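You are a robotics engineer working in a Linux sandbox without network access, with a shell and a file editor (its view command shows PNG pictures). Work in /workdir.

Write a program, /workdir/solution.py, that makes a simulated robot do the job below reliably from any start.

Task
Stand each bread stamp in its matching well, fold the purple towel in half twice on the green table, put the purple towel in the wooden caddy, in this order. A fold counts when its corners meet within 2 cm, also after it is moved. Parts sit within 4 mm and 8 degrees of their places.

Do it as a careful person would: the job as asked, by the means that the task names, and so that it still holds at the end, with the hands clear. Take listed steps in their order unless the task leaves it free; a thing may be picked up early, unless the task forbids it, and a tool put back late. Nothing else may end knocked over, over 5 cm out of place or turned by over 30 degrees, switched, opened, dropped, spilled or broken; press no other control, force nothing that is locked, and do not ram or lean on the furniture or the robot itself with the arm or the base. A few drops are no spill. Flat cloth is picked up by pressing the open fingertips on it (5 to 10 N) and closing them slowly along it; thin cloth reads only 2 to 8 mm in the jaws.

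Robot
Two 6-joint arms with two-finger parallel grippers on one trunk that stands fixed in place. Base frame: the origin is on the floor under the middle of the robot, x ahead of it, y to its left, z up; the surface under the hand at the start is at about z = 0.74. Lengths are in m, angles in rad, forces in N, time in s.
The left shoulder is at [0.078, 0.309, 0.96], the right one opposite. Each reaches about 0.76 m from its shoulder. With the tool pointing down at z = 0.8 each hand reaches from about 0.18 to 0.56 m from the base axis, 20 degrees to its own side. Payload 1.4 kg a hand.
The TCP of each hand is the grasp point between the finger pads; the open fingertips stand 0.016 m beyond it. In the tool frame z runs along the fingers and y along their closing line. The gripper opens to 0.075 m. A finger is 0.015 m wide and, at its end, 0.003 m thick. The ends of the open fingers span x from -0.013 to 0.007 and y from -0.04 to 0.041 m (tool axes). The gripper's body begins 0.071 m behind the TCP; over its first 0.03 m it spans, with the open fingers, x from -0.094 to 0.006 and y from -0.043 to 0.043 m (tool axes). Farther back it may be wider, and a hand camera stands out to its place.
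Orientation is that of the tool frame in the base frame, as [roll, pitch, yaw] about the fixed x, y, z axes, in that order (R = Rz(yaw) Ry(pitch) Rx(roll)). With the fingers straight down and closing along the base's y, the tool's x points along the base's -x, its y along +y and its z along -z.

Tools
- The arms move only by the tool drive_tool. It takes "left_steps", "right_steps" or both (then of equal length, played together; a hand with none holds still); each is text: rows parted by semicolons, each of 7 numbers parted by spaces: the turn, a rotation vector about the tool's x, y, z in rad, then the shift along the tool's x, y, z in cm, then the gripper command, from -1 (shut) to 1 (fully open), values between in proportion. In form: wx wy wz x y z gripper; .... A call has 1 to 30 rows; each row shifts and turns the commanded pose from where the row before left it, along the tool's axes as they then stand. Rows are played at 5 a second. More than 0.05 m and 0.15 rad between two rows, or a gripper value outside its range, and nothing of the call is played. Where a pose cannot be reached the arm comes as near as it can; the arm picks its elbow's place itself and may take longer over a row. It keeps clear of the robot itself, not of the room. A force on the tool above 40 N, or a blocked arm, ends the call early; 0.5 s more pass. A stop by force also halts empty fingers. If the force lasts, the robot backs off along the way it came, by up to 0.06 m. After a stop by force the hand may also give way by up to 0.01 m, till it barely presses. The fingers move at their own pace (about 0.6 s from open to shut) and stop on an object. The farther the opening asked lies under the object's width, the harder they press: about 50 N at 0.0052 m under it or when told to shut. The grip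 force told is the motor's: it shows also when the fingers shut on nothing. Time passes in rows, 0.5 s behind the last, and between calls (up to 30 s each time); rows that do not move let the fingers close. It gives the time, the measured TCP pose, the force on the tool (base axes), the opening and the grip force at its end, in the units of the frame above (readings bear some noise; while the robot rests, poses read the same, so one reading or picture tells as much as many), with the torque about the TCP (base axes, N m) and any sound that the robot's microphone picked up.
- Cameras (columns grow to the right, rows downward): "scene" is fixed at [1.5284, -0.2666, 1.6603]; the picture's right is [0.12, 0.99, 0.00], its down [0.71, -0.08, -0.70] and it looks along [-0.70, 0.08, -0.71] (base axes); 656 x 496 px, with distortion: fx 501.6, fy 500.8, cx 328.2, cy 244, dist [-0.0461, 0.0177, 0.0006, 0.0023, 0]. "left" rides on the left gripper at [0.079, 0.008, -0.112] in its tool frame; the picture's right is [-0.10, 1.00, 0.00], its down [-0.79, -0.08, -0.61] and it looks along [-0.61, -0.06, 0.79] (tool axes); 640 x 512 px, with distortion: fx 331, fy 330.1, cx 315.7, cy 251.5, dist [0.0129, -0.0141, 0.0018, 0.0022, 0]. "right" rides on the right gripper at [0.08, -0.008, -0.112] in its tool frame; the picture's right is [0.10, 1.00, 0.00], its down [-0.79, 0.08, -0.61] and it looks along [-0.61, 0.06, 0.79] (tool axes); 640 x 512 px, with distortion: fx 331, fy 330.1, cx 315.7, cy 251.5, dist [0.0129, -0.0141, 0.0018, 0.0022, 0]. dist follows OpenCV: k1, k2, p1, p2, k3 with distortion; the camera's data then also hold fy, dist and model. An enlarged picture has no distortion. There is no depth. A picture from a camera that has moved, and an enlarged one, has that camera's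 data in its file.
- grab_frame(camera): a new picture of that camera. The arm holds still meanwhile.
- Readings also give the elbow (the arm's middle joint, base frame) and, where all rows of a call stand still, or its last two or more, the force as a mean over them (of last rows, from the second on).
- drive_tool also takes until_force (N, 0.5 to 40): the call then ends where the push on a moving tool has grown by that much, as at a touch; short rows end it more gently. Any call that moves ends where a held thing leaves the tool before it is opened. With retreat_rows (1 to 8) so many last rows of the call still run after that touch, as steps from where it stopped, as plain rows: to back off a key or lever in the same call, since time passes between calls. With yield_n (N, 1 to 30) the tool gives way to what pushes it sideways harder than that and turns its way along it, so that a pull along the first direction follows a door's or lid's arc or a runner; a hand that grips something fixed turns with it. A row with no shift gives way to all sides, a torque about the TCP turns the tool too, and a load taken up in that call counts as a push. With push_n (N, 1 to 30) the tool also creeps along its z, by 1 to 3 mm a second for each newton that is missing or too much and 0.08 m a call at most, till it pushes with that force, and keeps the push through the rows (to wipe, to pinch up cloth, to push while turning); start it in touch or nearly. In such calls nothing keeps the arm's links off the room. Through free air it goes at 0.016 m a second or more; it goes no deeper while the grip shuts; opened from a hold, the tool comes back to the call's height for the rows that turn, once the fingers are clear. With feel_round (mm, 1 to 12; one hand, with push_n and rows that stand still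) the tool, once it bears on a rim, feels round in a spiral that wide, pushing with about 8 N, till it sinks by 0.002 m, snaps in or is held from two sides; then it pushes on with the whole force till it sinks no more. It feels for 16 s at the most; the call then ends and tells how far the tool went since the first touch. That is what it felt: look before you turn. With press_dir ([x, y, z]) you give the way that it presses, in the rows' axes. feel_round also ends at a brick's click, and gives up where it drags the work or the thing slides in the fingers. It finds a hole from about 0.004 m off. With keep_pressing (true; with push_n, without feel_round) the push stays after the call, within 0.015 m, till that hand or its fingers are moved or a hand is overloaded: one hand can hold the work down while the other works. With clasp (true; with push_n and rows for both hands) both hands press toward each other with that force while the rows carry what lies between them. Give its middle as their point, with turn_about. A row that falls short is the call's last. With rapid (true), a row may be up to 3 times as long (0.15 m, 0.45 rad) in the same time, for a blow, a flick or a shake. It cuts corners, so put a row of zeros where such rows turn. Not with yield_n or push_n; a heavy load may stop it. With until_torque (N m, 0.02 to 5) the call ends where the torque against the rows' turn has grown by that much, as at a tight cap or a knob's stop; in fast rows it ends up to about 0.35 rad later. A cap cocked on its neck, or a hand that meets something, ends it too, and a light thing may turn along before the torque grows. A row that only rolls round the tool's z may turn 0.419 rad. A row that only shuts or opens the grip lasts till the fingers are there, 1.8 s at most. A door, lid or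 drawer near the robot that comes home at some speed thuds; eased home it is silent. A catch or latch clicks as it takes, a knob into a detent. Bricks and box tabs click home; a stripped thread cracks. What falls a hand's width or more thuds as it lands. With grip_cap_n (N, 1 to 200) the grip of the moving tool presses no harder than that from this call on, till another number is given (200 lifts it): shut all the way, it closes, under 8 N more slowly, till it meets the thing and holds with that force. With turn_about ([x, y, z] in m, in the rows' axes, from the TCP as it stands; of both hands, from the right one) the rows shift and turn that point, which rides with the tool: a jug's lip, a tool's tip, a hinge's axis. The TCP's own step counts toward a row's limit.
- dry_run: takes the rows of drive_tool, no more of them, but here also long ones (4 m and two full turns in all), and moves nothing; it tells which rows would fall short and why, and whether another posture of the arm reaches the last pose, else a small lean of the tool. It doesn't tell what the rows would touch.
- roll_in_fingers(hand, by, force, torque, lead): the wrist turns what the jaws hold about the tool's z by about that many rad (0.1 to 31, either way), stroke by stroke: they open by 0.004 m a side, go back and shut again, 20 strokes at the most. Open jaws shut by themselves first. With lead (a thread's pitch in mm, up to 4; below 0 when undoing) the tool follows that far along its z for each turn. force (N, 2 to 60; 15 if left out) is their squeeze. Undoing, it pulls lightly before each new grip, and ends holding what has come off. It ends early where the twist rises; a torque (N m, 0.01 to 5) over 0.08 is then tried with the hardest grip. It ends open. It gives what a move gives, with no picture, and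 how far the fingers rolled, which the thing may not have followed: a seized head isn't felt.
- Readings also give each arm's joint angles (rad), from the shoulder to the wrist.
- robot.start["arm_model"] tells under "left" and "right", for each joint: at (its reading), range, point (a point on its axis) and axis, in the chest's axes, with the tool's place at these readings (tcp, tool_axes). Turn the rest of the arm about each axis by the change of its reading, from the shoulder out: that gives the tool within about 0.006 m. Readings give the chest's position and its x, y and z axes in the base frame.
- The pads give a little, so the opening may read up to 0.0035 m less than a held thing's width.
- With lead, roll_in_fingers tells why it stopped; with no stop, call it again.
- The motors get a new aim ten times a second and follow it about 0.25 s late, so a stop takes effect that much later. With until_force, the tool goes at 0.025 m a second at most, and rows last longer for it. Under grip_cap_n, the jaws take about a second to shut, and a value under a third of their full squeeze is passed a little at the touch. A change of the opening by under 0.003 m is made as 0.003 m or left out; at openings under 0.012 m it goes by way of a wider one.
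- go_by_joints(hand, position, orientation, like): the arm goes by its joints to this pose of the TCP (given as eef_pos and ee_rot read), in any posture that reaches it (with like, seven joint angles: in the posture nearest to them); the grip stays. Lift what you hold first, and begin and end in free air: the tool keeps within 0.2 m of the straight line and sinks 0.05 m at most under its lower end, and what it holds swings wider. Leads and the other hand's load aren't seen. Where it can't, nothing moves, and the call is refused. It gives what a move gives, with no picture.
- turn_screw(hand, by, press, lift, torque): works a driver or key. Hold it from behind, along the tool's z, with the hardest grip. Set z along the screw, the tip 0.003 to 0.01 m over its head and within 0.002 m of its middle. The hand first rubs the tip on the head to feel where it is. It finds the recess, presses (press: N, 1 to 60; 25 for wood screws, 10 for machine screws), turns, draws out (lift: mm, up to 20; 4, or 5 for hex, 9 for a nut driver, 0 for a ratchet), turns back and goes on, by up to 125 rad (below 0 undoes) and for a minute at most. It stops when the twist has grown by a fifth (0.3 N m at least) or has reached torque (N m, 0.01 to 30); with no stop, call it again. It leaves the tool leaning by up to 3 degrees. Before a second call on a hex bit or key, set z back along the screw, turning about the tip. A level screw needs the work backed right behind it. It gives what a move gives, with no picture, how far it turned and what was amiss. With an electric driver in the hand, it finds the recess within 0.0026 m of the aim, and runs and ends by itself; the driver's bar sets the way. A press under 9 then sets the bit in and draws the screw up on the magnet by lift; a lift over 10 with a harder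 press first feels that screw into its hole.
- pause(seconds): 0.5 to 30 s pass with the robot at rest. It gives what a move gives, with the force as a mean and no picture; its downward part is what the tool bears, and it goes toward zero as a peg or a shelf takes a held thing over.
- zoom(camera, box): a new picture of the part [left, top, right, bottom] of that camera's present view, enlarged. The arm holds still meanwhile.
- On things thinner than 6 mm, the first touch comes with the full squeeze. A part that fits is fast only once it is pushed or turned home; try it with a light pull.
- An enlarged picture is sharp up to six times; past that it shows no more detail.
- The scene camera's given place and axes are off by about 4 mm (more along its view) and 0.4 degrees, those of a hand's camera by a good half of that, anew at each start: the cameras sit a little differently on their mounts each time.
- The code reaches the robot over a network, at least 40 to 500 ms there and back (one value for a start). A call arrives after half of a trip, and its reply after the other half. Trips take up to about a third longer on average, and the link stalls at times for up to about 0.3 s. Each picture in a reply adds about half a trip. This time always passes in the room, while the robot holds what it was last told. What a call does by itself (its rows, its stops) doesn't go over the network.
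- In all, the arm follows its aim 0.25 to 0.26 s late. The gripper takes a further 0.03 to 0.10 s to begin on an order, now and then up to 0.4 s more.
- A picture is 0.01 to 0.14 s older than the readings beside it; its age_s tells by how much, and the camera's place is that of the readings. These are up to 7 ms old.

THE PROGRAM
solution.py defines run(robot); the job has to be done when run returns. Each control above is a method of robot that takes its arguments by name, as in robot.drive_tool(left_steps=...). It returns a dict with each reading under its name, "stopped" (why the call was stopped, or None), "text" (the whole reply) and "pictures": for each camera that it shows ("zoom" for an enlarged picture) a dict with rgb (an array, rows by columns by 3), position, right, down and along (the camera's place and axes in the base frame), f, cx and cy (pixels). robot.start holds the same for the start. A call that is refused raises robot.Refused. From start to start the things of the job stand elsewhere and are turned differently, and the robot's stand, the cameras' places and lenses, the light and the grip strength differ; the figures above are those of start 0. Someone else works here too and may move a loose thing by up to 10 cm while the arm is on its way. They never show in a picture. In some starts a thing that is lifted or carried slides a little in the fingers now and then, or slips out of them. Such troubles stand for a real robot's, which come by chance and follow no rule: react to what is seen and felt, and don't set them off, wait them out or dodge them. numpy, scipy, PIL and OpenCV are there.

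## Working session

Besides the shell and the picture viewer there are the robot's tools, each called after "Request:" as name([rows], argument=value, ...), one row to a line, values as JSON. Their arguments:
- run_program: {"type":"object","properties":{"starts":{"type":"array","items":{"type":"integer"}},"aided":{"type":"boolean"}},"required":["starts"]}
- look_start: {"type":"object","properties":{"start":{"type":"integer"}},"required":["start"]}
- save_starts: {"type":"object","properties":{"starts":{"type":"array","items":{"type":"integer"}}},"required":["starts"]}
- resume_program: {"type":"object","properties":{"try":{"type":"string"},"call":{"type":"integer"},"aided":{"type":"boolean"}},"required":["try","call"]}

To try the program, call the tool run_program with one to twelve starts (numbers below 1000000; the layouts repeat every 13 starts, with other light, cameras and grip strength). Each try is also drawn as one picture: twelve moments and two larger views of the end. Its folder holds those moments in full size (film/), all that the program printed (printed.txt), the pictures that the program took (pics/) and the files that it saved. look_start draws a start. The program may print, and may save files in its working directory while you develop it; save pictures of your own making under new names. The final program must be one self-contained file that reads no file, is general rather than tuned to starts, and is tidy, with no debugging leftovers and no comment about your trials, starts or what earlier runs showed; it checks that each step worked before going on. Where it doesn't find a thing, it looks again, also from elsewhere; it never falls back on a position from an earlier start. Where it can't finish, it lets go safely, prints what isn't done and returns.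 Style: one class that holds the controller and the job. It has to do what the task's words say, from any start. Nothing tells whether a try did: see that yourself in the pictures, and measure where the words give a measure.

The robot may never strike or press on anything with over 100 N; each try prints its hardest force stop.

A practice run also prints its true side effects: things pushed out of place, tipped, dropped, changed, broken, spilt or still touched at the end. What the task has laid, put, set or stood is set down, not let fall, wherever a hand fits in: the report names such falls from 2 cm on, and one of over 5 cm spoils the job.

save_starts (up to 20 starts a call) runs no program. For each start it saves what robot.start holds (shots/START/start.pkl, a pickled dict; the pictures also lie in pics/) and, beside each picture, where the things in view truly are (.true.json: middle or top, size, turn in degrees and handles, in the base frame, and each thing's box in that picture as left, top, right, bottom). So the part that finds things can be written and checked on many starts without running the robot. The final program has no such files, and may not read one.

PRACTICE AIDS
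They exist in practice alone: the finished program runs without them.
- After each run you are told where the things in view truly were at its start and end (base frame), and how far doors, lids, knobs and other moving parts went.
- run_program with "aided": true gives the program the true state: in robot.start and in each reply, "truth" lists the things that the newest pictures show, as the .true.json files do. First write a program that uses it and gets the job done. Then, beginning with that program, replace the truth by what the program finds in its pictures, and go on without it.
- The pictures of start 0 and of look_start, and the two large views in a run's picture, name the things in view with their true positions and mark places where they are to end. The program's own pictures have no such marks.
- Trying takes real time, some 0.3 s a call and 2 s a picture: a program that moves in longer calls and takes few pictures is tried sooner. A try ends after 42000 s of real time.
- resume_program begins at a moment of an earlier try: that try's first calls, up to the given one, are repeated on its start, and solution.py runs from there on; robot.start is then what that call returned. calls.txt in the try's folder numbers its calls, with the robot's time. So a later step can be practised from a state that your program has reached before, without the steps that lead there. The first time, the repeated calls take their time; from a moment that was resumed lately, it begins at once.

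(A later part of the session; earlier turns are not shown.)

```bash
cd /workdir; cat src/a_head.py
```

```text
"""Stands five bread stamps in their wells, folds a towel twice and lays it in the caddy.

Things are found by fitting their known shapes to the pictures. The caddy also serves as the
target against which the scene camera and the joints of both arms are calibrated.
Lengths are in m and angles in rad, in the base frame unless a comment says otherwise.
"""
from collections import namedtuple
from contextlib import suppress
from itertools import product
from types import SimpleNamespace as Record

import cv2
import numpy as np
from scipy.optimize import least_squares
from scipy.spatial.transform import Rotation

X, Y, Z = np.eye(3)
TABLE_Z, TABLE_LENGTH = 0.74, 1.2

LEFT, RIGHT = "left", "right"
SIDE = {LEFT: 1, RIGHT: -1}
JOINT_RANGE = np.array([[-2.58, 3.01], [-1.53, 2.05], [0.04, 3.05], [-1.53, 1.53], [0.04, 3.1], [-2.05, 2.05]])
JOINT_STIFFNESS = np.array([80, 80, 80, 10, 10, 10])  # N m per rad
UPPER_ARM, FOREARM = 0.264, np.array([0.245, 0, 0.06])
WRIST_TO_TCP = np.array([0.044, 0, 0.1663])
FINGERTIP = np.array([-0.003, 0, 0.016])
FULL_OPENING = 0.075
HAND = np.zeros(3), np.eye(3)  # the tool's pose in its own frame
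FINGER_SECTIONS = ((0.016, -0.007, 0.003), (0.008, -0.012, 0.005), (0, -0.018, 0.007), (-0.01, -0.027, 0.01), (-0.02, -0.036, 0.013),
                   (-0.03, -0.047, 0.017), (-0.04, -0.06, 0.022), (-0.052, -0.094, 0.026), (-0.068, -0.094, 0.027))  # z, least x, thickness
FINGER_ENDS = np.array([[0.003, 0.04, 0.016], [0.003, -0.04, 0.016]])  # as a hand's camera sees them, in tool axes

# The five stamps and their wells go by their colours, from the largest to the smallest.
RED, YELLOW, WHITE, GREEN, BLUE, WOOD, TABLE, BOARD, GREY, PURPLE, SHADED_WOOD = range(11)
STAMP_NAMES = ("largest", "large", "medium", "small", "smallest")
HEAD_RADIUS = np.array([0.027, 0.0235, 0.02, 0.017, 0.014])
WELLS = np.array([[x, 0.101, 0.008] for x in (-0.1034, -0.0388, 0.0188, 0.0704, 0.1165)])
TOWEL_WIDTH, TOWEL_LENGTH = 0.317, 0.46
HOVER = 0.06  # how far from a stamp the open hand stops to look at it
HALF_SPAN = 0.175  # from the open towel's middle to where a hand takes it

# Each colour as a chain of regressions on g = log(green), r = log(red) - g and b = log(blue) - g:
# mean and spread of g; mean, slope on g and spread of r; mean, slopes on g and r, spread of b.
COLOURS = np.float32([
    [3.48, 0.45, 1.30, -0.25, 0.15, -0.37, 0.08, -0.09, 0.12],
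    [4.52, 0.45, 0.42, -0.28, 0.07, -1.43, -0.38, -1.64, 0.19],
    [4.89, 0.33, 0.11, -0.16, 0.05, -0.18, 0.00, -1.04, 0.05],
    [4.24, 0.45, -0.67, -0.19, 0.19, -0.85, 0.05, 0.16, 0.12],
    [3.81, 0.45, -0.37, -0.12, 0.17, 0.34, -0.07, -0.52, 0.08],
    [4.71, 0.40, 0.38, -0.33, 0.07, -0.67, -0.10, -1.12, 0.17],
    [5.05, 0.35, -0.25, 0.20, 0.08, -0.21, 0.15, 0.00, 0.07],
    [5.12, 0.22, 0.15, -0.22, 0.04, -0.37, 0.10, -1.57, 0.05],
    [3.65, 0.42, 0.06, 0.01, 0.07, -0.13, 0.05, -0.06, 0.09],
    [4.55, 0.45, 0.44, -0.35, 0.11, 0.40, -0.10, 0.59, 0.08]])


# A stage of a move: the TCP's pose, the jaws' opening, a downward push in N and the least number of
# rows to take for it. What is None stays as it was.
Step = namedtuple("Step", "position axes opening push rows", defaults=[None] * 5)


# What an arm's readings miss: offsets of its joints, a shift of its base, and a turn and a shift of its camera.
JOINTS, BASE, CAMERA_TURN, CAMERA_SHIFT = slice(0, 6), slice(6, 9), slice(9, 12), slice(12, 15)
ERROR_SPREAD = np.r_[0.004, 0.004, 0.004, 0.06, 0.04, 0.05, np.repeat([0.05, 0.003], 3), 0.002, 0.002, 0.003]


class Trouble(Exception):
    """A step did not go as planned."""


# ---------------------------------------------------------------- geometry and kinematics

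def turn(vector):
    return cv2.Rodrigues(np.asarray(vector, float))[0]


def turn_between(start, end):
    """The rotation vector, in the axes of start, that leads to end."""
    return Rotation.from_matrix(start.T @ end).as_rotvec()


def unit(vector):
    return vector / np.linalg.norm(vector, axis=-1, keepdims=True)


def heading(vector):
    return np.arctan2(vector[1], vector[0])


def level(angle):
    return np.array([np.cos(angle), np.sin(angle), 0])


def flat(point):
    return np.array([point[0], point[1], TABLE_Z])


def tool_axes(azimuth, tilt, roll=0.0):
    """Fingers down, then tilted to point toward the azimuth, then rolled about themselves."""
    return turn(azimuth * Z) @ turn(-tilt * Y) @ np.diag([-1.0, 1, -1]) @ turn(roll * Z)


def fingertips(position, axes):
    return position + axes @ FINGERTIP


def tips_at(point, axes, *rest, **named):
    """The step that brings the middle of the fingertips to a point."""
    return Step(point - axes @ FINGERTIP, axes, *rest, **named)


def between(start, end, part):
    position, opening, push = (old + part * (new - old) for old, new in
                               ((start.position, end.position), (start.opening, end.opening), (start.push, end.push)))
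    return Step(position, start.axes @ turn(part * turn_between(start.axes, end.axes)), opening, push)


def shoulder(hand):
    return np.array([0.06, 0.3 * SIDE[hand], 0.96])


def pose_of(hand, q):
    """The position and axes of the TCP at these joint angles."""
    side = SIDE[hand]
    axes = turn(-side * q[0] * Z)
    position = shoulder(hand) + axes @ (0.02 * X)
    for angle, link in ((q[1], UPPER_ARM * Z), (q[2] - np.pi / 2, FOREARM), (q[3], 0.074 * X)):
        axes = axes @ turn(angle * Y)
        position = position + axes @ link
    axes = axes @ turn(side * (q[4] - np.pi / 2) * Z) @ turn(-side * q[5] * X) @ turn(np.pi / 2 * Y)
    return position + axes @ WRIST_TO_TCP, axes


def joints_of(hand, position, axes, offsets=0):
    """The joint angles for one pose or many, and the room they leave to their limits (below 0: out of reach)."""
    x, y, z = np.moveaxis(position - axes @ WRIST_TO_TCP - shoulder(hand), -1, 0)
    (_, jaw_x, tool_x), (_, jaw_y, tool_y), (_, jaw_z, tool_z) = np.moveaxis(axes, (-2, -1), (0, 1))
    azimuth = np.arctan2(y, x)
    tool, jaw = (tool_x + 1j * tool_y) / np.exp(1j * azimuth), (jaw_x + 1j * jaw_y) / np.exp(1j * azimuth)
    lean = np.arcsin(np.clip(tool.imag, -1, 1))
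    pitch = (np.arctan2(-tool_z, tool.real) + np.pi / 2) % (2 * np.pi) - np.pi / 2
    pitched = (jaw.real + 1j * jaw_z) * np.exp(1j * pitch)
    roll = np.arctan2(pitched.imag, jaw.imag * np.cos(lean) - pitched.real * np.sin(lean))
    out, up = np.hypot(x, y) - 0.02 - 0.074 * np.cos(pitch), z + 0.074 * np.sin(pitch)
    span, fore = np.hypot(out, up), np.linalg.norm(FOREARM)
    bend = np.arccos(np.clip((span ** 2 - UPPER_ARM ** 2 - fore ** 2) / (2 * UPPER_ARM * fore), -1, 1))
    lift = np.arctan2(out, up) - np.arctan2(fore * np.sin(bend), UPPER_ARM + fore * np.cos(bend))
    elbow, side = bend + np.arctan2(FOREARM[2], FOREARM[0]), SIDE[hand]
    q = np.stack([-side * azimuth, lift, elbow, pitch - lift - elbow + np.pi / 2, np.pi / 2 + side * lean, -side * roll], -1) - offsets
    return q, np.minimum(10 * (UPPER_ARM + fore - span), np.minimum(q - JOINT_RANGE[:, 0], JOINT_RANGE[:, 1] - q).min(-1))


# ---------------------------------------------------------------- shapes
# A body has axes R and an origin t. It consists of cones (x, y, r0, z0, r1, z1, colour) around
# its z and of boxes (two corners, colour). Colour -1 marks a surface of no definite colour.

def lathe(x, y, profile, colours):
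    return [(x, y, *profile[i], *profile[i + 1], colour) for i, colour in enumerate(colours)]


def caddy_body(axes, origin):
    cones = []
    for kind, ((x, y, floor), r) in enumerate(zip(WELLS, HEAD_RADIUS)):
        ring = [(r + 0.0043, floor), (r + 0.0043, 0.0246), (r + 0.003, 0.0247), (r + 0.0005, floor)]
        cones += lathe(x, y, ring, [kind] * 3)
    x, y, wall, floor, top = 0.1448, 0.14, 0.0065, 0.008, 0.0288
    walls = [(-x, at, x, at + wall) for at in (-y, 0.062, y - wall)] + [(at, -y, at + wall, y) for at in (-x, x - wall)]
    boxes = [(-x, -y, 0, x, y, floor, SHADED_WOOD)]
    boxes += [(x0, y0, top - 1e-5, x1, y1, top, WOOD) for x0, y0, x1, y1 in walls]
    boxes += [(x0, y0, floor, x1, y1, top - 1e-5, SHADED_WOOD) for x0, y0, x1, y1 in walls]
    return Record(R=axes, t=origin, cones=np.array(cones), boxes=np.array(boxes))


def board_body(axes, origin):
    return Record(R=axes, t=origin, cones=np.zeros((0, 7)), boxes=np.array([[-0.16, -0.04, 0, 0.16, 0.04, 0.01, BOARD]]))


def stamp_profile(kind):
    """Radius and height along a stamp, from the ends of its pins to the end of its handle."""
    r = HEAD_RADIUS[kind]
    return np.array([(0, 0), (r - 0.002, 0.0001), (r - 0.002, 0.0099), (r, 0.01), (r, 0.0183), (r, 0.0256), (r, 0.0262),
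                     (0.0086, 0.036), (0.0132, 0.0697), (0.0124, 0.0864), (0.0067, 0.092), (0, 0.0921)])


def stamp_body(kind, axes, origin):
    cones = lathe(0, 0, stamp_profile(kind), [-1, -1, -1, WOOD, kind] + [WOOD] * 6)
    return Record(R=axes, t=origin, cones=np.array(cones), boxes=np.zeros((0, 7)), kind=kind)


def placed(body, points):
    return points @ body.R.T + body.t


def covers(body, points):
    """Whether these points lie over the base of the caddy or over the board."""
    return (abs((points - body.t) @ body.R[:, :2]) < body.boxes[0, 3:5]).all(-1)


def carried(body, start, end):
    """A body as it lies after its holder has moved from one pose to another."""
    spin = end[1] @ start[1].T
    return Record(**{**vars(body), "R": spin @ body.R, "t": end[0] + spin @ (body.t - start[0])})


# ---------------------------------------------------------------- pictures

def make_view(picture):
    """An undistorted picture with its camera (K, R, t) and each pixel's chance of each colour."""
    matrix = np.array([[picture["f"], 0, picture["cx"]], [0, picture.get("fy", picture["f"]), picture["cy"]], [0, 0, 1]])
    rgb = picture["rgb"]
    if picture.get("dist") is not None:
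        rgb = cv2.undistort(rgb, matrix, np.array(picture["dist"], float))
    image = cv2.GaussianBlur(rgb.astype(np.float32), (0, 0), 0.7)
    axes = Rotation.from_matrix(np.stack([picture[name] for name in ("right", "down", "along")], 1)).as_matrix()
    return Record(image=image, chance=colour_chances(image), K=matrix, R=axes, t=np.array(picture["position"], float))


def colour_chances(image):
    """How well each pixel suits each colour, from 0 to 1, after balancing the picture on the table's green."""
    red, green, blue = cv2.split(np.log(image + 6))
    tones = np.array([green, red - green, blue - green])
    table = (tones[0] > 4.3) & (tones[1] < -0.1) & (abs(tones[2] + 0.2) < 0.25)
    if table.mean() > 0.03:
        tones -= 0.7 * (np.median(tones[:, table], axis=1) - COLOURS[TABLE, [0, 2, 5]])[:, None, None]
    chance = []
    for g0, g_spread, r0, r_on_g, r_spread, b0, b_on_g, b_on_r, b_spread in COLOURS:
        g, r, b = tones[0] - g0, tones[1] - r0, tones[2] - b0
        miss = (g / g_spread) ** 2 + ((r - r_on_g * g) / r_spread) ** 2 + ((b - b_on_g * g - b_on_r * r) / b_spread) ** 2
        chance.append((1 + miss / 8) ** -4.5 / (g_spread * r_spread * b_spread) ** 0.7)
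    chance = np.array(chance) / sum(chance) * np.clip((image.max(2) - 8) / 20, 0, 1)
    chance[WOOD] += 0.3 * (chance[WHITE] + chance[BOARD] + chance[YELLOW])
    return np.concatenate([chance, [np.maximum(chance[WOOD], 0.6 * np.clip((70 - image.max(2)) / 30, 0, 1) * (tones[1] > 0.1))]])


def project(view, points):
    seen = (points - view.t) @ view.R @ view.K.T
    return seen[..., :2] / np.maximum(seen[..., 2:], 1e-3)


def rays(view, pixels):
    return np.concatenate([pixels, np.ones_like(pixels[..., :1])], -1) @ np.linalg.inv(view.K).T @ view.R.T


def on_level(view, pixels, height):
    ray = rays(view, pixels)
    return view.t + ray * (height - view.t[2]) / np.minimum(ray[..., 2:], -1e-6)


def chance_at(view, colour, pixels):
    """The chance of a colour at these pixels; 0 outside the picture."""
    height, width = view.image.shape[:2]
    x, y = np.moveaxis(np.rint(pixels).astype(int), -1, 0)
    return view.chance[colour, y.clip(0, height - 1), x.clip(0, width - 1)] * ((x >= 0) & (x < width) & (y >= 0) & (y < height))


def cast(view, pixels, bodies):
    """Depth, colour and body index (-1: the table) of what these pixels should show."""
    ray = rays(view, pixels)
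    depth = (TABLE_Z - view.t[2]) / np.minimum(ray[:, 2], -1e-6)
    colour, owner = np.full(len(ray), TABLE), np.full(len(ray), -1)
    for index, body in enumerate(bodies):
        eye, way = (view.t - body.t) @ body.R, ray @ body.R + 1e-12
        wx, wy, wz = way.T[:, :, None]
        x, y, r0, z0, r1, z1, colours = body.cones.T
        slope = (r1 - r0) / (z1 - z0)
        dx, dy, radius = eye[0] - x, eye[1] - y, r0 + slope * (eye[2] - z0)
        a, b = wx ** 2 + wy ** 2 - (slope * wz) ** 2, dx * wx + dy * wy - radius * slope * wz
        root = b * b - a * (dx ** 2 + dy ** 2 - radius ** 2)
        hits = (np.array([-1, 1])[:, None, None] * np.sqrt(abs(root)) - b) / a
        part = (eye[2] + hits * wz - z0) / (z1 - z0)
        hits = np.where((root > 0) & (part >= 0) & (part <= 1) & (hits > 0), hits, np.inf).min(0)
        low, high = (body.boxes[:, :3] - eye) / way[:, None], (body.boxes[:, 3:6] - eye) / way[:, None]
        enter, leave = np.minimum(low, high).max(2), np.maximum(low, high).min(2)
        hits = np.hstack([hits, np.where((enter < leave) & (enter > 0), enter, np.inf)])
        nearer = hits.min(1) < depth
        depth[nearer], owner[nearer] = hits.min(1)[nearer], index
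        colour[nearer] = np.r_[colours, body.boxes[:, 6]][hits.argmin(1)[nearer]]
    return depth, colour, owner


def outline(view, body):
    """Points on a body's rims, level edges and silhouette, and their tangents, in its own frame."""
    eye = (view.t - body.t) @ body.R
    gap = 4 * max(np.linalg.norm(eye), 0.15) / view.K[0, 0]
    points, tangents, lines = [], [], []
    for x, y, r0, z0, r1, z1, _ in body.cones:
        middle = np.array([x, y, 0])
        for radius, z in [(r0, z0), (r1, z1)] if z1 < z0 else [(r0, z0)]:
            angles = np.linspace(0, 2 * np.pi, int(2 * np.pi * radius / gap), endpoint=False)
            around = np.c_[np.cos(angles), np.sin(angles), 0 * angles]
            points.append(middle + radius * around + z * Z)
            tangents.append(np.cross(Z, around))
        grazing = (r0 + (r1 - r0) * (eye[2] - z0) / (z1 - z0)) / np.hypot(eye[0] - x, eye[1] - y)
        if abs(grazing) < 1 and abs(z1 - z0) > 0.002:
            for angle in heading(eye - middle) + np.array([1, -1]) * np.arccos(grazing):
                lines.append((middle + r0 * level(angle) + z0 * Z, middle + r1 * level(angle) + z1 * Z))
    for x0, y0, z0, x1, y1, z1, _ in body.boxes:
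        for z in (z0, z1) if z1 - z0 > 0.001 else ():
            corners = np.array([[x0, y0, z], [x1, y0, z], [x1, y1, z], [x0, y1, z]])
            lines += zip(corners, np.roll(corners, 1, 0))
    for start, end in lines:
        count = max(1, int(np.linalg.norm(end - start) / gap))
        points.append(start + (np.arange(count)[:, None] + 0.5) / count * (end - start))
        tangents.append(np.tile(unit(end - start), (count, 1)))
    return np.vstack(points), np.vstack(tangents)


def expected_edges(view, body, others, shading=False):
    """The outline points that should show as a change of colour, or also those with a change of shade only."""
    points, tangents = outline(view, body)
    pixels = project(view, placed(body, points))
    normals = unit((project(view, placed(body, points + 1e-4 * tangents)) - pixels) @ [[0, 1], [-1, 0]] + 1e-12)
    distance = (placed(body, points) - view.t) @ view.R[:, 2]
    keep = (pixels > 4).all(1) & (pixels < np.array(view.image.shape[1::-1]) - 5).all(1) & (distance > 0.02)
    points, pixels, normals, distance = points[keep], pixels[keep], normals[keep], distance[keep]
    probes = np.vstack([pixels + step * normals for step in (-2, -0.15, 0.15, 2)])
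    depth, colour, owner = (found.reshape(4, -1) for found in cast(view, probes, [body, *others]))
    unhidden = depth[1:3].min(0) > distance - 0.002 - 0.004 * (depth[1:3].max(0) > distance + 0.004)
    keep = (colour[1] != colour[2]) & (colour[0] == colour[1]) & (colour[2] == colour[3]) & (colour.min(0) >= 0)
    keep &= unhidden & (owner[1:3] == 0).any(0) & (shading | ~np.isin(colour, (WOOD, SHADED_WOOD)).all(0))
    return Record(view=view, points=points[keep], pixels=pixels[keep], normals=normals[keep],
                  before=colour[1][keep], after=colour[2][keep])


def match_edges(edges, reach):
    """Where, within reach pixels along its normal, each expected edge is seen, and how surely."""
    view, steps = edges.view, np.arange(-reach - 3, reach + 3.01, 0.5)
    line = (edges.pixels[:, None] + steps[:, None] * edges.normals[:, None]).astype(np.float32)
    before, after = chance_at(view, edges.before[:, None], line), chance_at(view, edges.after[:, None], line)
    fit = np.sqrt(np.maximum(before[:, :-12], before[:, 2:-10]) * np.maximum(after[:, 12:], after[:, 10:-2]))
    shade = np.sqrt(cv2.remap(view.image, line, None, cv2.INTER_LINEAR, borderMode=cv2.BORDER_REPLICATE) + 4)
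    change = shade[:, 7:-5] - shade[:, 5:-7]
    change = np.linalg.norm(change - 0.6 * change.mean(2, keepdims=True), axis=2)
    steps, rows, around = steps[6:-6], np.arange(len(line)), np.array([[-1], [0], [1]])
    best = (fit * np.sqrt(change) * (1 - 0.3 * (steps / reach) ** 2)).argmax(1).clip(1, len(steps) - 2)
    for _ in range(2):
        best = (best + change[rows, best + around].argmax(0) - 1).clip(1, len(steps) - 2)
    low, peak, high = change[rows, best + around]
    offset = steps[best] + 0.5 * np.clip(0.5 * (low - high) / np.minimum(low - 2 * peak + high, -1e-6), -0.5, 0.5)
    edges.found = edges.pixels + offset[:, None] * edges.normals
    edges.weight = np.clip((fit[rows, best] - 0.15) / 0.4, 0, 1)
    return edges


def best_shift(view, body, reach, others=()):
    """The shift of the whole outline that suits the colours best, and its score from 0 to 1."""
    edges = expected_edges(view, body, others)
    if not len(edges.points):
        return np.zeros(2), 0.0
    some = slice(None, None, len(edges.points) // 200 + 1)
    steps = np.arange(-reach, reach + 1, 2)
    shifts = np.array(list(product(steps, steps)))[:, None]
    pixels, across = edges.pixels[some] + shifts, 3 * edges.normals[some]
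    score = np.sqrt(chance_at(view, edges.before[some], pixels - across) * chance_at(view, edges.after[some], pixels + across)).mean(1)
    return shifts[score.argmax(), 0], score.max()


def align(views, body, put, start, spread, reaches, others=()):
    """Fits the values with which put() places a body or a camera so that the body's edges lie as seen."""
    values = start = np.array(start, float)
    for reach in reaches:
        put(values)
        edges = [expected_edges(view, body, others, reach < 4) for view in views]
        edges = [match_edges(one, reach) for one in edges if len(one.points) > 3]
        if not edges:
            return Record(values=values, count=0, share=0.0, certainty=np.zeros((len(start), len(start))))
        weight, scale = np.concatenate([one.weight for one in edges]), max(0.5, reach / 4)

        def misses(trial):
            put(trial)
            return np.concatenate([((project(e.view, placed(body, e.points)) - e.found) * e.normals).sum(1) for e in edges])

        def residuals(trial):
            miss = misses(trial)
            return np.r_[weight * np.sign(miss) * scale * np.sqrt(np.log1p((miss / scale) ** 2)), (trial - start) / spread]

        solution = least_squares(residuals, values, x_scale=0.01, max_nfev=15)
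        values = solution.x
    good = (weight > 0.5) & (abs(misses(values)) < 1.2)
    return Record(values=values, count=good.sum(), share=good.mean(), certainty=solution.jac.T @ solution.jac)


def align_camera(view, body, reach, spread=(0.1, 0.02), others=()):
    """Moves a view's camera to where it sees the body as the picture does."""
    axes, origin = view.R, view.t

    def put(values):
        view.R, view.t = axes @ turn(values[:3]), origin + values[3:]

    shift = best_shift(view, body, reach, others)[0] / view.K[0, 0]
    return align([view], body, put, [shift[1], -shift[0], 0, 0, 0, 0], np.repeat(spread, 3), (14, 8, 4, 3, 2), others)


def align_flat(views, body, reaches=(14, 8, 4, 3, 2), others=()):
    """Slides and turns a body on the table to where the views show it."""
    axes, origin = body.R, body.t

    def put(values):
        body.R, body.t = turn(values[2] * Z) @ axes, origin + [values[0], values[1], 0]

    return align(views, body, put, np.zeros(3), np.array([0.05, 0.05, 0.3]), reaches, others)


def find_rectangle(view, colours, half, height, others=()):
    """Turn and place of the rectangle of these colours and half size that is best ringed by the table."""
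    grid = np.stack(np.meshgrid(np.arange(0.1, 1.1, 0.01), np.arange(-0.8, 0.9, 0.01), [height], indexing="ij"), -1)[:, :, 0]
    pixels = project(view, grid)
    hidden = cast(view, pixels.reshape(-1, 2), others)[2].reshape(grid.shape[:2]) >= 0
    inside = sum(chance_at(view, one, pixels) for one in colours).clip(0, 1) * ~hidden
    outside = np.maximum(chance_at(view, TABLE, pixels), hidden)
    cells = np.stack(np.meshgrid(*[np.arange(-26, 27) * 0.01] * 2, indexing="ij"), -1)
    best = []
    for angle in np.radians(np.arange(-90, 90, 4)):
        beyond = (abs(cells @ turn(angle * Z)[:2, :2]) - half).max(-1)
        masks = np.float32([beyond < 0, (beyond > 0.01) & (beyond < 0.03)])
        score = sum(cv2.filter2D(seen, -1, mask / mask.sum(), borderType=cv2.BORDER_CONSTANT) for seen, mask in zip((inside, outside), masks))
        best.append((score.max(), angle, score.argmax()))
    _, angle, index = max(best)
    return turn(angle * Z), np.append(grid.reshape(-1, 3)[index, :2], TABLE_Z)


def fingertip_pixels(views):
    """Where a hand's pictures show the ends of its dark open fingers, or None."""
    light, seen = np.sqrt(np.max([view.image.max(2) for view in views], 0)), []
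    for column, row in project(Record(K=views[0].K, R=views[0].mount[0], t=views[0].mount[1]), FINGER_ENDS).astype(int) - 20:
        patch = light[row:row + 40, column:column + 40]
        dark, bright = np.percentile(patch, [10, 55])
        finger = np.clip(2 * (bright - patch) / (bright - dark + 1e-6) - 0.5, 0, 1)
        finger *= cv2.dilate(np.uint8(largest_patch(finger > 0.5)), np.ones((3, 3)))
        area = finger.sum(1).cumsum()
        if area[0] > 0 or area[-1] < 100 or bright - dark < 2:
            return None
        seen.append([column + np.interp(40, area, (finger @ np.arange(40)).cumsum()) / 40, row + np.interp(40, area, np.arange(40))])
    return np.array(seen)


def largest_patch(mask):
    count, labels, stats, _ = cv2.connectedComponentsWithStats(mask.astype(np.uint8))
    return labels == 1 + stats[1:, cv2.CC_STAT_AREA].argmax() if count > 1 else mask


def table_grid(middle, half, cell, height=0.002):
    """Points in rows along y and columns along x around a point of the table."""
    xs, ys = (at + cell * np.arange(-round(reach / cell), round(reach / cell) + 1) for at, reach in zip(middle, half))
    return np.stack(np.meshgrid(xs, ys, [TABLE_Z + height], indexing="ij"), -1)[:, :, 0]


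def from_above(view, grid):
    """The chances of the towel's ground, of its stripes and of the table at the points of a grid."""
    pixels = project(view, grid).astype(np.float32)
    layers = view.chance[PURPLE], view.chance[WHITE] + view.chance[BOARD], view.chance[TABLE]
    return np.stack([cv2.remap(layer.astype(np.float32), pixels, None, cv2.INTER_LINEAR) for layer in layers], -1)


def near_right_corner(view, point):
    """The corner of the table that is nearest to the robot and on its right."""
    grid = table_grid(point, (0.4, 0.9), 0.002, 0)
    seen = from_above(view, grid)
    top = largest_patch(cv2.morphologyEx(np.uint8(seen[..., 0] + seen[..., 2] > 0.5), cv2.MORPH_CLOSE, np.ones((9, 1))))
    near, right = grid[top.argmax(0)[top.any(0)], 0, 0], grid[0, top.argmax(1)[top.any(1)], 1]
    return flat([np.percentile(near, 30), np.median(right)])


def towel_points(view, middle, height=0.002):
    """The points of a 1 mm grid around a place at which the view shows the towel."""
    grid = table_grid(middle, (0.35, 0.4), 0.001, height)
    seen = from_above(view, grid)
    purple = cv2.morphologyEx(np.uint8(seen[..., 0] > 0.5), cv2.MORPH_OPEN, np.ones((3, 3))) * (grid[..., 0] > 0.2)
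    near = cv2.dilate(purple, cv2.getStructuringElement(cv2.MORPH_ELLIPSE, (29, 29)))
    cloth = near * (seen[..., 0] + seen[..., 1] > 0.5)
    return grid[largest_patch(cv2.morphologyEx(cv2.morphologyEx(cloth, cv2.MORPH_CLOSE, np.ones((5, 5))), cv2.MORPH_OPEN, np.ones((3, 3))))]


def corner_of(points, way):
    """The corner of a patch of points that lies farthest along a diagonal way."""
    reach = points @ unit(way)
    return flat(points[reach > reach.max() - 0.003].mean(0) + 0.003 * unit(way))


def border_of(points, through, way, half=0.015):
    """Where a patch of points ends along a way, going by a band around the line through a point."""
    along, beside = (points - through) @ way, (points - through) @ np.cross(Z, way)
    lanes = [along[abs(beside - at) < 0.001] for at in np.arange(-half, half, 0.002)]
    ends = [lane.max() for lane in lanes if len(lane)]
    if len(ends) < len(lanes) / 2:
        raise Trouble("an edge is not seen where it should be")
    return flat(through + np.median(ends) * way)


def table_points(view, middle):
    """The points of a 1 mm grid around a place at which the view shows the bare table."""
    grid = table_grid(middle, (0.08, 0.08), 0.001, 0)
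    return grid[largest_patch(cv2.morphologyEx(np.uint8(from_above(view, grid)[..., 2] > 0.5), cv2.MORPH_OPEN, np.ones((3, 3))))]


def cloth_shift(close_view, view, point):
    """How far the cloth around a point lies, in a close view, from where another view has it."""
    close, wide = from_above(close_view, table_grid(point, (0.08, 0.08), 0.001)), from_above(view, table_grid(point, (0.1, 0.1), 0.001))
    close, wide = (cv2.GaussianBlur(seen, (0, 0), 1.5) for seen in (close, wide))
    both = cv2.matchTemplate(wide.sum(2), close.sum(2), cv2.TM_CCORR)
    score = cv2.matchTemplate(wide, close, cv2.TM_CCORR) / np.maximum(both, 500)
    shifts = table_grid(np.zeros(2), (0.02, 0.02), 0.001)[..., :2]
    best = np.unravel_index((score - 15 * (shifts ** 2).sum(2)).argmax(), score.shape)
    return np.append(-shifts[best], 0), score[best]
```

```bash
cd /workdir; cat src/a_stamps.py src/a_clear.py src/b_job.py
```

```text
# ---------------------------------------------------------------- finding the stamps

def axes_along(way):
    """The least turn that takes z to this direction."""
    normal = np.cross(Z, way)
    return turn(normal / (np.linalg.norm(normal) + 1e-12) * np.arccos(np.clip(way[2], -1, 1)))


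def lowest_point(kind, ways):
    """How far above its origin a stamp ends downward, for these directions from its head to its handle."""
    radius, along = stamp_profile(kind).T
    return (along * ways[..., 2:] - radius * np.hypot(ways[..., :1], ways[..., 1:2])).min(-1)


def resting_way(kind, angle):
    """The direction from head to handle of a stamp that lies flat."""
    return unit(level(angle) - (HEAD_RADIUS[kind] - 0.0124) / 0.06 * Z)


def stamp_likeness(views, kind, origins, ways):
    """How well the views' colours suit a stamp at each of these origins and directions."""
    r, total = HEAD_RADIUS[kind], 0
    band = np.array([[0.022, r * np.sin(angle), r * np.cos(angle)] for angle in np.linspace(-1, 1, 5)])
    wood = np.array([[0.031, 0, 0.6 * r], [0.045, 0, 0], [0.06, 0, 0], [0.075, 0.008, 0], [0.075, -0.008, 0], [0.087, 0, 0]])
    beside = np.array([[0.055, 0.017, 0], [0.055, -0.017, 0], [0.08, 0.018, 0], [0.08, -0.018, 0], [0.102, 0, 0],
                       [0.02, r + 0.005, 0], [0.02, -r - 0.005, 0]])
    for view in views:
        side = unit(np.cross(ways, view.t - origins))
        frames = np.stack([ways, side, np.cross(side, ways)], 1)
        banded, wooden, clear = (project(view, origins[:, None] + points @ frames) for points in (band, wood, beside))
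        banded = (chance_at(view, kind, banded).mean(1) - 0.5 * chance_at(view, kind, np.hstack([wooden[:, 1:], clear])).mean(1)).clip(0)
        wooden = (chance_at(view, WOOD, wooden) + 0.5 * chance_at(view, YELLOW, wooden) - 0.3 * chance_at(view, BOARD, wooden)).clip(0, 1)
        total += (0.1 + banded) * wooden.mean(1) ** 2 * (1.3 - chance_at(view, WOOD, clear).mean(1))
    return total


def stamp_guesses(views, kind, others, allowed):
    """Likely poses of a stamp: its band is put on streaks of its colour, and its handle every way that it can rest."""
    ways = [Z] + [resting_way(kind, angle) for angle in np.arange(0, 6.2, 0.2)]
    ways = np.array(ways + [turn(tilt * level(angle)) @ Z for tilt in (0.35, 1.3, 1.9) for angle in np.arange(0, 6.2, 0.4 / np.sin(tilt))])
    origins, guesses = [], []
    for view in views:
        streak = (cv2.blur(view.chance[kind], (3, 3)) - cv2.blur(view.chance[kind], (17, 17)))[::2, ::2]
        pixels = 2.0 * np.argwhere(streak > 0.12)[np.argsort(-streak[streak > 0.12]), ::-1]
        pixels = pixels[allowed(on_level(view, pixels, TABLE_Z + 0.025))]
        _, colour, owner = cast(view, pixels, others)
        pixels = pixels[(colour != kind) & ~np.isin(owner, [i for i, body in enumerate(others) if not len(body.boxes)])][:300]
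        sight = unit(rays(view, pixels))[:, None]
        front = 0.022 * ways + HEAD_RADIUS[kind] * unit(np.cross(ways, np.cross(ways, sight)))
        for floor in TABLE_Z + np.array([0, 0.01]):
            depth = (floor - lowest_point(kind, ways) + front[..., 2] - view.t[2]) / sight[..., 2]
            origins.append((view.t + depth[..., None] * sight - front).reshape(-1, 3))
    origins = np.vstack(origins)
    ways = np.tile(ways, (len(origins) // len(ways), 1))
    scores = stamp_likeness(views, kind, origins, ways) * allowed(origins + 0.06 * ways) * np.where(ways[:, 2] == 1, 1.2, 1)
    while len(guesses) < 6 and scores.max(initial=0) > 0.3 * max([score for score, _ in guesses], default=0.05):
        origin, way = origins[scores.argmax()], ways[scores.argmax()]
        guesses.append((scores.max(), stamp_body(kind, axes_along(way), origin)))
        scores *= (np.linalg.norm(origins - origin, axis=1) > 0.012) | (ways @ way < 0.95)
    return [stamp for _, stamp in guesses]


def align_stamp(views, stamp, others, reaches, shift=0.004, spin=0.1):
    """Moves a stamp to where the views show it, as far as is likely for these spreads of its shift and its turn."""
    axes, middle = stamp.R, placed(stamp, 0.05 * Z)

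    def put(values):
        stamp.R = turn(values[3:]) @ axes
        stamp.t = middle + values[:3] - 0.05 * stamp.R[:, 2]

    return align(views, stamp, put, np.zeros(6), np.r_[shift * np.ones(3), spin * np.ones(3)], reaches, others)


def let_rest(views, stamp, others):
    """Makes a stamp that nearly stands or lies flat do so exactly, on what is under it."""
    middle, way = placed(stamp, 0.05 * Z), stamp.R[:, 2]
    floor = TABLE_Z + max([body.boxes[0, 5] for body in others if len(body.boxes) and covers(body, stamp.t + 0.02 * way)], default=0)
    for wanted in (Z, resting_way(stamp.kind, heading(way))):
        if wanted @ way > 0.993 and abs(stamp.t[2] + lowest_point(stamp.kind, way) - floor) < 0.007:
            stamp.R, stamp.t = axes_along(wanted), flat(middle - 0.05 * wanted) + (floor - TABLE_Z - lowest_point(stamp.kind, wanted)) * Z
            align_stamp(views, stamp, others, (5, 2), [0.005, 0.005, 1e-6], [1e-5, 1e-5, 0.1])


def score_stamp(views, stamp, others, reaches):
    """Fits a stamp to the views; returns how well its outline and its colours then suit them."""
    share = align_stamp(views, stamp, others, reaches).share
    return share * stamp_likeness(views, stamp.kind, stamp.t[None], stamp.R[None, :, 2])[0]


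def find_stamp(views, kind, others, allowed):
    """The stamp of this kind that suits the views best, with its score."""
    guesses = stamp_guesses(views, kind, others, allowed)
    for stamp in guesses:
        stamp.score = score_stamp(views, stamp, others, (6, 4, 2))
    return max(guesses, key=lambda stamp: stamp.score, default=Record(score=0))


# ---------------------------------------------------------------- keeping clear

def hand_points(opening):
    """Points on the fingers, the gripper's body and the camera, in the tool's frame."""
    points = []
    for z, back, thickness in FINGER_SECTIONS:
        for x, y in product(np.linspace(back, 0.008, int((0.008 - back) / 0.013) + 2), opening / 2 + np.array([0, thickness])):
            points += [(x, y, z), (x, -y, z)]
    points += product(np.linspace(-0.094, 0.006, 8), np.linspace(-0.043, 0.043, 6), [-0.071])
    points += product((-0.094, 0.006), np.linspace(-0.043, 0.043, 6), [-0.087])
    points += product(np.linspace(-0.015, 0.07, 8), (-0.008, 0.008), [-0.117])
    points += [(x, y, z) for x, z in ((0.073, -0.12), (0.092, -0.107), (0.103, -0.124)) for y in (-0.02, -0.007, 0.007, 0.02)]
    return np.array(points)


def stamp_points(stamp):
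    """Points on a stamp's surface."""
    rings = [[radius * level(angle) + along * Z for angle in np.arange(12) * np.pi / 6] for radius, along in stamp_profile(stamp.kind)]
    return placed(stamp, np.vstack([rings[i] for i in (1, 3, 6, 8, 10)]))


def gaps(points, bodies):
    """Roughly how far points stay from the table and from these bodies, up to 2 cm."""
    gap = np.minimum(points[..., 2] - TABLE_Z, 0.02)
    for body in bodies:
        near = points[..., 2] < body.t[2] + (0.05 if len(body.boxes) else 0.115)
        local = (points[near] - body.t) @ body.R
        if len(body.boxes):
            found = np.maximum(body.boxes[:, :3] - local[:, None], local[:, None] - body.boxes[:, 3:6]).max(2).min(1)
        else:
            radius, along = stamp_profile(body.kind)[1:-1].T
            found = np.maximum(np.hypot(*local.T[:2]) - np.interp(local[:, 2], along, radius), abs(local[:, 2] - 0.046) - 0.046)
        gap[near] = np.minimum(gap[near], found)
    return gap


def hand_gaps(positions, axes, opening, bodies):
    """How far the hand stays from everything at each pose; its fingertips may come down to what a thing lies on."""
    points = hand_points(opening)
    return gaps(positions[:, None] + points @ axes.transpose(0, 2, 1) + 0.01 * (points[:, 2:] > -0.015) * Z, bodies).min(1)


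def backing(axes):
    """The way along which the open fingers leave a stamp, and come to it."""
    return unit(Z - axes[..., 2])

# ---------------------------------------------------------------- the controller and the job

class Job:
    def __init__(self, robot):
        self.robot, self.reading = robot, robot.start
        self.error = {hand: np.zeros(15) for hand in SIDE}
        self.aim = {hand: self.read_pose(hand) for hand in SIDE}
        self.goal = {hand: Step(*self.aim[hand], FULL_OPENING, 0.0) for hand in SIDE}
        self.trim = {hand: np.zeros(6) for hand in SIDE}
        self.scene_fix = np.eye(3), np.zeros(3)
        self.overview = self.caddy = self.board = self.table_corner = self.held = None
        self.stamps = {}

    # ---- moving

    def read_pose(self, hand):
        return np.array(self.reading[hand + "_eef_pos"]), Rotation.from_euler("xyz", self.reading[hand + "_ee_rot"]).as_matrix()

    def width(self, hand):
        return self.reading[hand + "_width"]

    def true_pose(self, hand, q):
        """Where the tool truly is when the joints read these angles."""
        position, axes = pose_of(hand, q + self.error[hand][JOINTS])
        return position + self.error[hand][BASE], axes

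    def joints(self, hand, position, axes):
        """What the joints read when the tool truly is at this pose."""
        return joints_of(hand, position - self.error[hand][BASE], axes, self.error[hand][JOINTS])[0]

    def pose(self, hand):
        """Where the tool truly is."""
        return self.true_pose(hand, joints_of(hand, *self.read_pose(hand))[0])

    def room(self, hand, position, axes):
        """The room to the limits of reach at a true pose; below 0 the pose can't be reached."""
        return joints_of(hand, position - self.error[hand][BASE], axes, self.error[hand][JOINTS])[1]

    def drive(self, plans, pace=0.045, **options):
        """Leads one hand or both through lists of steps; returns why the robot stopped, or None."""
        rows = {hand: [self.goal[hand]] for hand in plans}
        for stage in zip(*plans.values()):
            count = 1
            for hand, wish in zip(plans, stage):
                start = rows[hand][-1]
                end = start._replace(**{name: value for name, value in wish._asdict().items() if value is not None})
                rows[hand].append(end)
                count = max(count, wish.rows or 1, np.linalg.norm(end.position - start.position) / pace + abs(end.push - start.push) / 4,
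                            np.linalg.norm(turn_between(start.axes, end.axes)) / 0.135 + abs(end.push - start.push) / 7)
            for row in rows.values():
                row[-1:] = [between(*row[-2:], part) for part in np.linspace(0, 1, int(np.ceil(count)) + 1)[1:]]
        for hand, row in rows.items():
            if min(self.room(hand, step.position, step.axes) for step in row[1:]) < -0.02:
                raise Trouble(f"the {hand} hand can't reach that far")
        for first in range(1, len(row), 30):
            steps = {hand + "_steps": ";".join(self.row_to(hand, step) for step in row[first:first + 30]) for hand, row in rows.items()}
            self.reading = self.robot.drive_tool(**steps, **options)
            stop = self.reading["stopped"] or ("out of reach" if "out of reach" in self.reading["text"] else None)
            if stop:
                for hand in plans:
                    self.take_over(hand)
                return stop
        return None

    def row_to(self, hand, step):
        """The row that leads on to a step. To push down, the soft joints are aimed as far past it as they will yield."""
        q = self.joints(hand, step.position, step.axes) + self.trim[hand]
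        if step.push:
            heights = np.array([fingertips(*self.true_pose(hand, q + 1e-4 * one))[2] for one in np.eye(7, 6)])
            q = q - step.push * (heights[:6] - heights[6]) / 1e-4 / JOINT_STIFFNESS
        (position, axes), (old_position, old_axes) = pose_of(hand, q), self.aim[hand]
        self.aim[hand], self.goal[hand] = (position, axes), step
        row = *turn_between(old_axes, axes), *(100 * (position - old_position) @ old_axes), 2 * step.opening / FULL_OPENING - 1
        return " ".join(f"{value:.5f}" for value in row)

    def take_over(self, hand):
        """Goes on from where the tool is, as the robot does after a stop."""
        self.aim[hand], self.trim[hand] = self.read_pose(hand), np.zeros(6)
        self.goal[hand] = Step(*self.pose(hand), self.goal[hand].opening, 0.0)

    def sweep(self, hand, start, end, count=None):
        """Steps that lead from one step to another by even turns of the joints."""
        first, last = self.joints(hand, *start[:2]), self.joints(hand, *end[:2])
        count = count or int(abs(last - first).max() / 0.25) + 1
        return [Step(*self.true_pose(hand, q), end.opening, end.push) for q in np.linspace(first, last, count + 1)[1:]]

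    def swing(self, targets):
        """Sweeps of equal length that lead each hand to its target."""
        count = max(len(self.sweep(hand, self.goal[hand], target)) for hand, target in targets.items())
        return {hand: self.sweep(hand, self.goal[hand], target, count) for hand, target in targets.items()}

    def rest_pose(self, hand):
        position = np.array([0.24, 0.42 * SIDE[hand], 1.06])
        return position, tool_axes(heading(position - shoulder(hand)), 0.3)

    def park(self, *hands):
        self.drive(self.swing({hand: Step(*self.rest_pose(hand), FULL_OPENING) for hand in hands}))

    # ---- looking

    def scene_view(self, point=None, width=None):
        """A picture from the scene camera: all of it, or enlarged to this width around a point."""
        if point is None:
            picture = self.robot.grab_frame(camera="scene")["pictures"]["scene"]
        else:
            size = np.array(self.overview.image.shape[1::-1])
            half = np.minimum(width * self.overview.K[0, 0] / np.linalg.norm(point - self.overview.t) / 2, size[0] / 2) * size / size[0]
            middle = np.clip(project(self.overview, point), half, size - half)
            picture = self.robot.zoom(camera="scene", box=[int(value) for value in (*(middle - half), *(middle + half))])["pictures"]["zoom"]
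        view = make_view(picture)
        view.R, view.t = self.scene_fix[0] @ view.R, view.t + self.scene_fix[1]
        if point is None:
            self.overview = view
        return view

    def hand_view(self, hand):
        view = make_view(self.robot.grab_frame(camera=hand)["pictures"][hand])
        position, axes = self.read_pose(hand)
        view.hand, view.joints = hand, joints_of(hand, position, axes)[0]
        view.mount = axes.T @ view.R, (view.t - position) @ axes
        view.R, view.t = self.hand_camera(view)
        return view

    def mounted(self, view):
        """The true axes and place, in the tool's frame, of the camera that took a hand's picture."""
        (axes, origin), error = view.mount, self.error[view.hand]
        return axes @ turn(error[CAMERA_TURN]), origin + axes @ error[CAMERA_SHIFT]

    def hand_camera(self, view):
        (position, axes), (mount_axes, mount_origin) = self.true_pose(view.hand, view.joints), self.mounted(view)
        return axes @ mount_axes, position + axes @ mount_origin

    def look_at(self, hand, point, distance, tilt=0.0, roll=0.0, swerve=0.0):
        """A hand's picture that has the point in the part that the fingers leave free."""
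        for tilt, distance in product(np.arange(tilt, 1.2, 0.1), distance + np.arange(3) * 0.05):
            axes = tool_axes(heading(point - shoulder(hand)) + swerve, tilt, roll)
            position = point - axes @ (distance * np.array([-0.34, 0, 0.94]) + [0.079, 0, -0.112])
            if position[2] > TABLE_Z + 0.15 and self.room(hand, position, axes) > 0.08:
                self.drive({hand: self.swing({hand: Step(position, axes, FULL_OPENING)})[hand] + [Step(rows=1)]})
                return self.hand_view(hand)
        raise Trouble(f"the {hand} hand has no view of {point.round(2)}")

    # ---- calibration

    def find_caddy(self):
        """Finds the caddy with the scene camera; returns the enlarged view of it."""
        axes, origin = find_rectangle(self.scene_view(), (WOOD, WHITE), (0.145, 0.14), TABLE_Z + 0.015)
        view, fits = self.scene_view(origin, 0.62), []
        for quarter in range(4):
            caddy = caddy_body(axes @ turn(quarter * np.pi / 2 * Z), origin)
            caddy.t = on_level(view, project(view, origin) + best_shift(view, caddy, 24)[0], TABLE_Z)
            align_flat([view], caddy, (14, 8, 4))
            fits.append((best_shift(view, caddy, 0)[1], caddy))
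        score, self.caddy = max(fits, key=lambda fit: fit[0])
        if score < 0.45:
            raise Trouble("the caddy was not found")
        align_flat([view], self.caddy, (3, 2))
        return view

    def calibrate(self):
        """Finds the errors of both arms and of the scene camera, and the caddy's place, from views of the caddy."""
        self.park(*SIDE)
        scene, sightings, finger_ends = self.find_caddy(), [], []
        for hand in (RIGHT, LEFT):
            views = [self.hand_view(hand)]
            for distance, tilt, roll in ((0.36, 0.0, 0.0), (0.3, 0.5, 0.8), (0.32, 0.4, -0.8)):
                views.append(self.look_at(hand, placed(self.caddy, 0.03 * Y), distance, tilt, roll))
                fit = align_camera(views[-1], self.caddy, 50)
                if fit.share > 0.5 and fit.count > 250:
                    spread = np.linalg.inv(fit.certainty) + np.diag(np.repeat([0.002, 0.0006], 3) ** 2)
                    sightings.append((views[-1], np.linalg.cholesky(np.linalg.inv(spread)).T))
                    self.fit_errors(sightings, finger_ends)
            pixels = fingertip_pixels(views)
            finger_ends += [(views[0], pixels)] * (pixels is not None)
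            self.park(hand)
        if min(sum(view.hand == hand for view, _ in sightings) for hand in SIDE) < 2:
            raise Trouble("the hands' cameras don't see the caddy well")
        axes, origin = scene.R, scene.t
        shift, spin = self.fit_errors(sightings, finger_ends)
        self.caddy.R, self.caddy.t = spin @ self.caddy.R, self.caddy.t + shift
        align_camera(scene, self.caddy, 50, (0.01, 0.012))
        self.scene_fix = scene.R @ axes.T @ self.scene_fix[0], scene.t - origin + self.scene_fix[1]
        self.table_corner = near_right_corner(self.scene_view(), self.caddy.t)

    def fit_errors(self, sightings, finger_ends):
        """Fits the arms' errors to where the hands' cameras saw the caddy and their own fingers.

        Returns the shift and the turn of the caddy that go with them.
        """
        def residuals(values):
            self.error = {LEFT: values[:15], RIGHT: values[15:30]}
            shift, spin = np.array([*values[30:32], 0]), turn(values[32] * Z)
            misses = [values / np.r_[ERROR_SPREAD, ERROR_SPREAD, 0.015, 0.015, 0.006]]
            for hand in SIDE:  # pointing down ahead of its shoulder, a hand is within millimetres of where it reads
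                ahead = shoulder(hand) + [0.34, 0, -0.11]
                misses.append((self.true_pose(hand, joints_of(hand, ahead, tool_axes(0, 0))[0])[0] - ahead) / 0.004)
            for view, weight in sightings:
                axes, origin = self.hand_camera(view)
                misses.append(weight @ np.r_[turn_between(spin @ view.R, axes), origin - spin @ (view.t - self.caddy.t) - self.caddy.t - shift])
            for view, pixels in finger_ends:
                axes, origin = self.mounted(view)
                misses.append((project(Record(K=view.K, R=axes, t=origin), FINGER_ENDS) - pixels).ravel() / 0.5)
            return np.concatenate(misses)

        solution = least_squares(residuals, np.zeros(33), x_scale=0.01, loss="soft_l1", f_scale=2)
        self.fit_log = solution
        residuals(solution.x)
        for hand in SIDE:
            self.goal[hand] = Step(*self.true_pose(hand, joints_of(hand, *self.aim[hand])[0]), *self.goal[hand][2:])
        return np.array([*solution.x[30:32], 0]), turn(solution.x[32] * Z)
```

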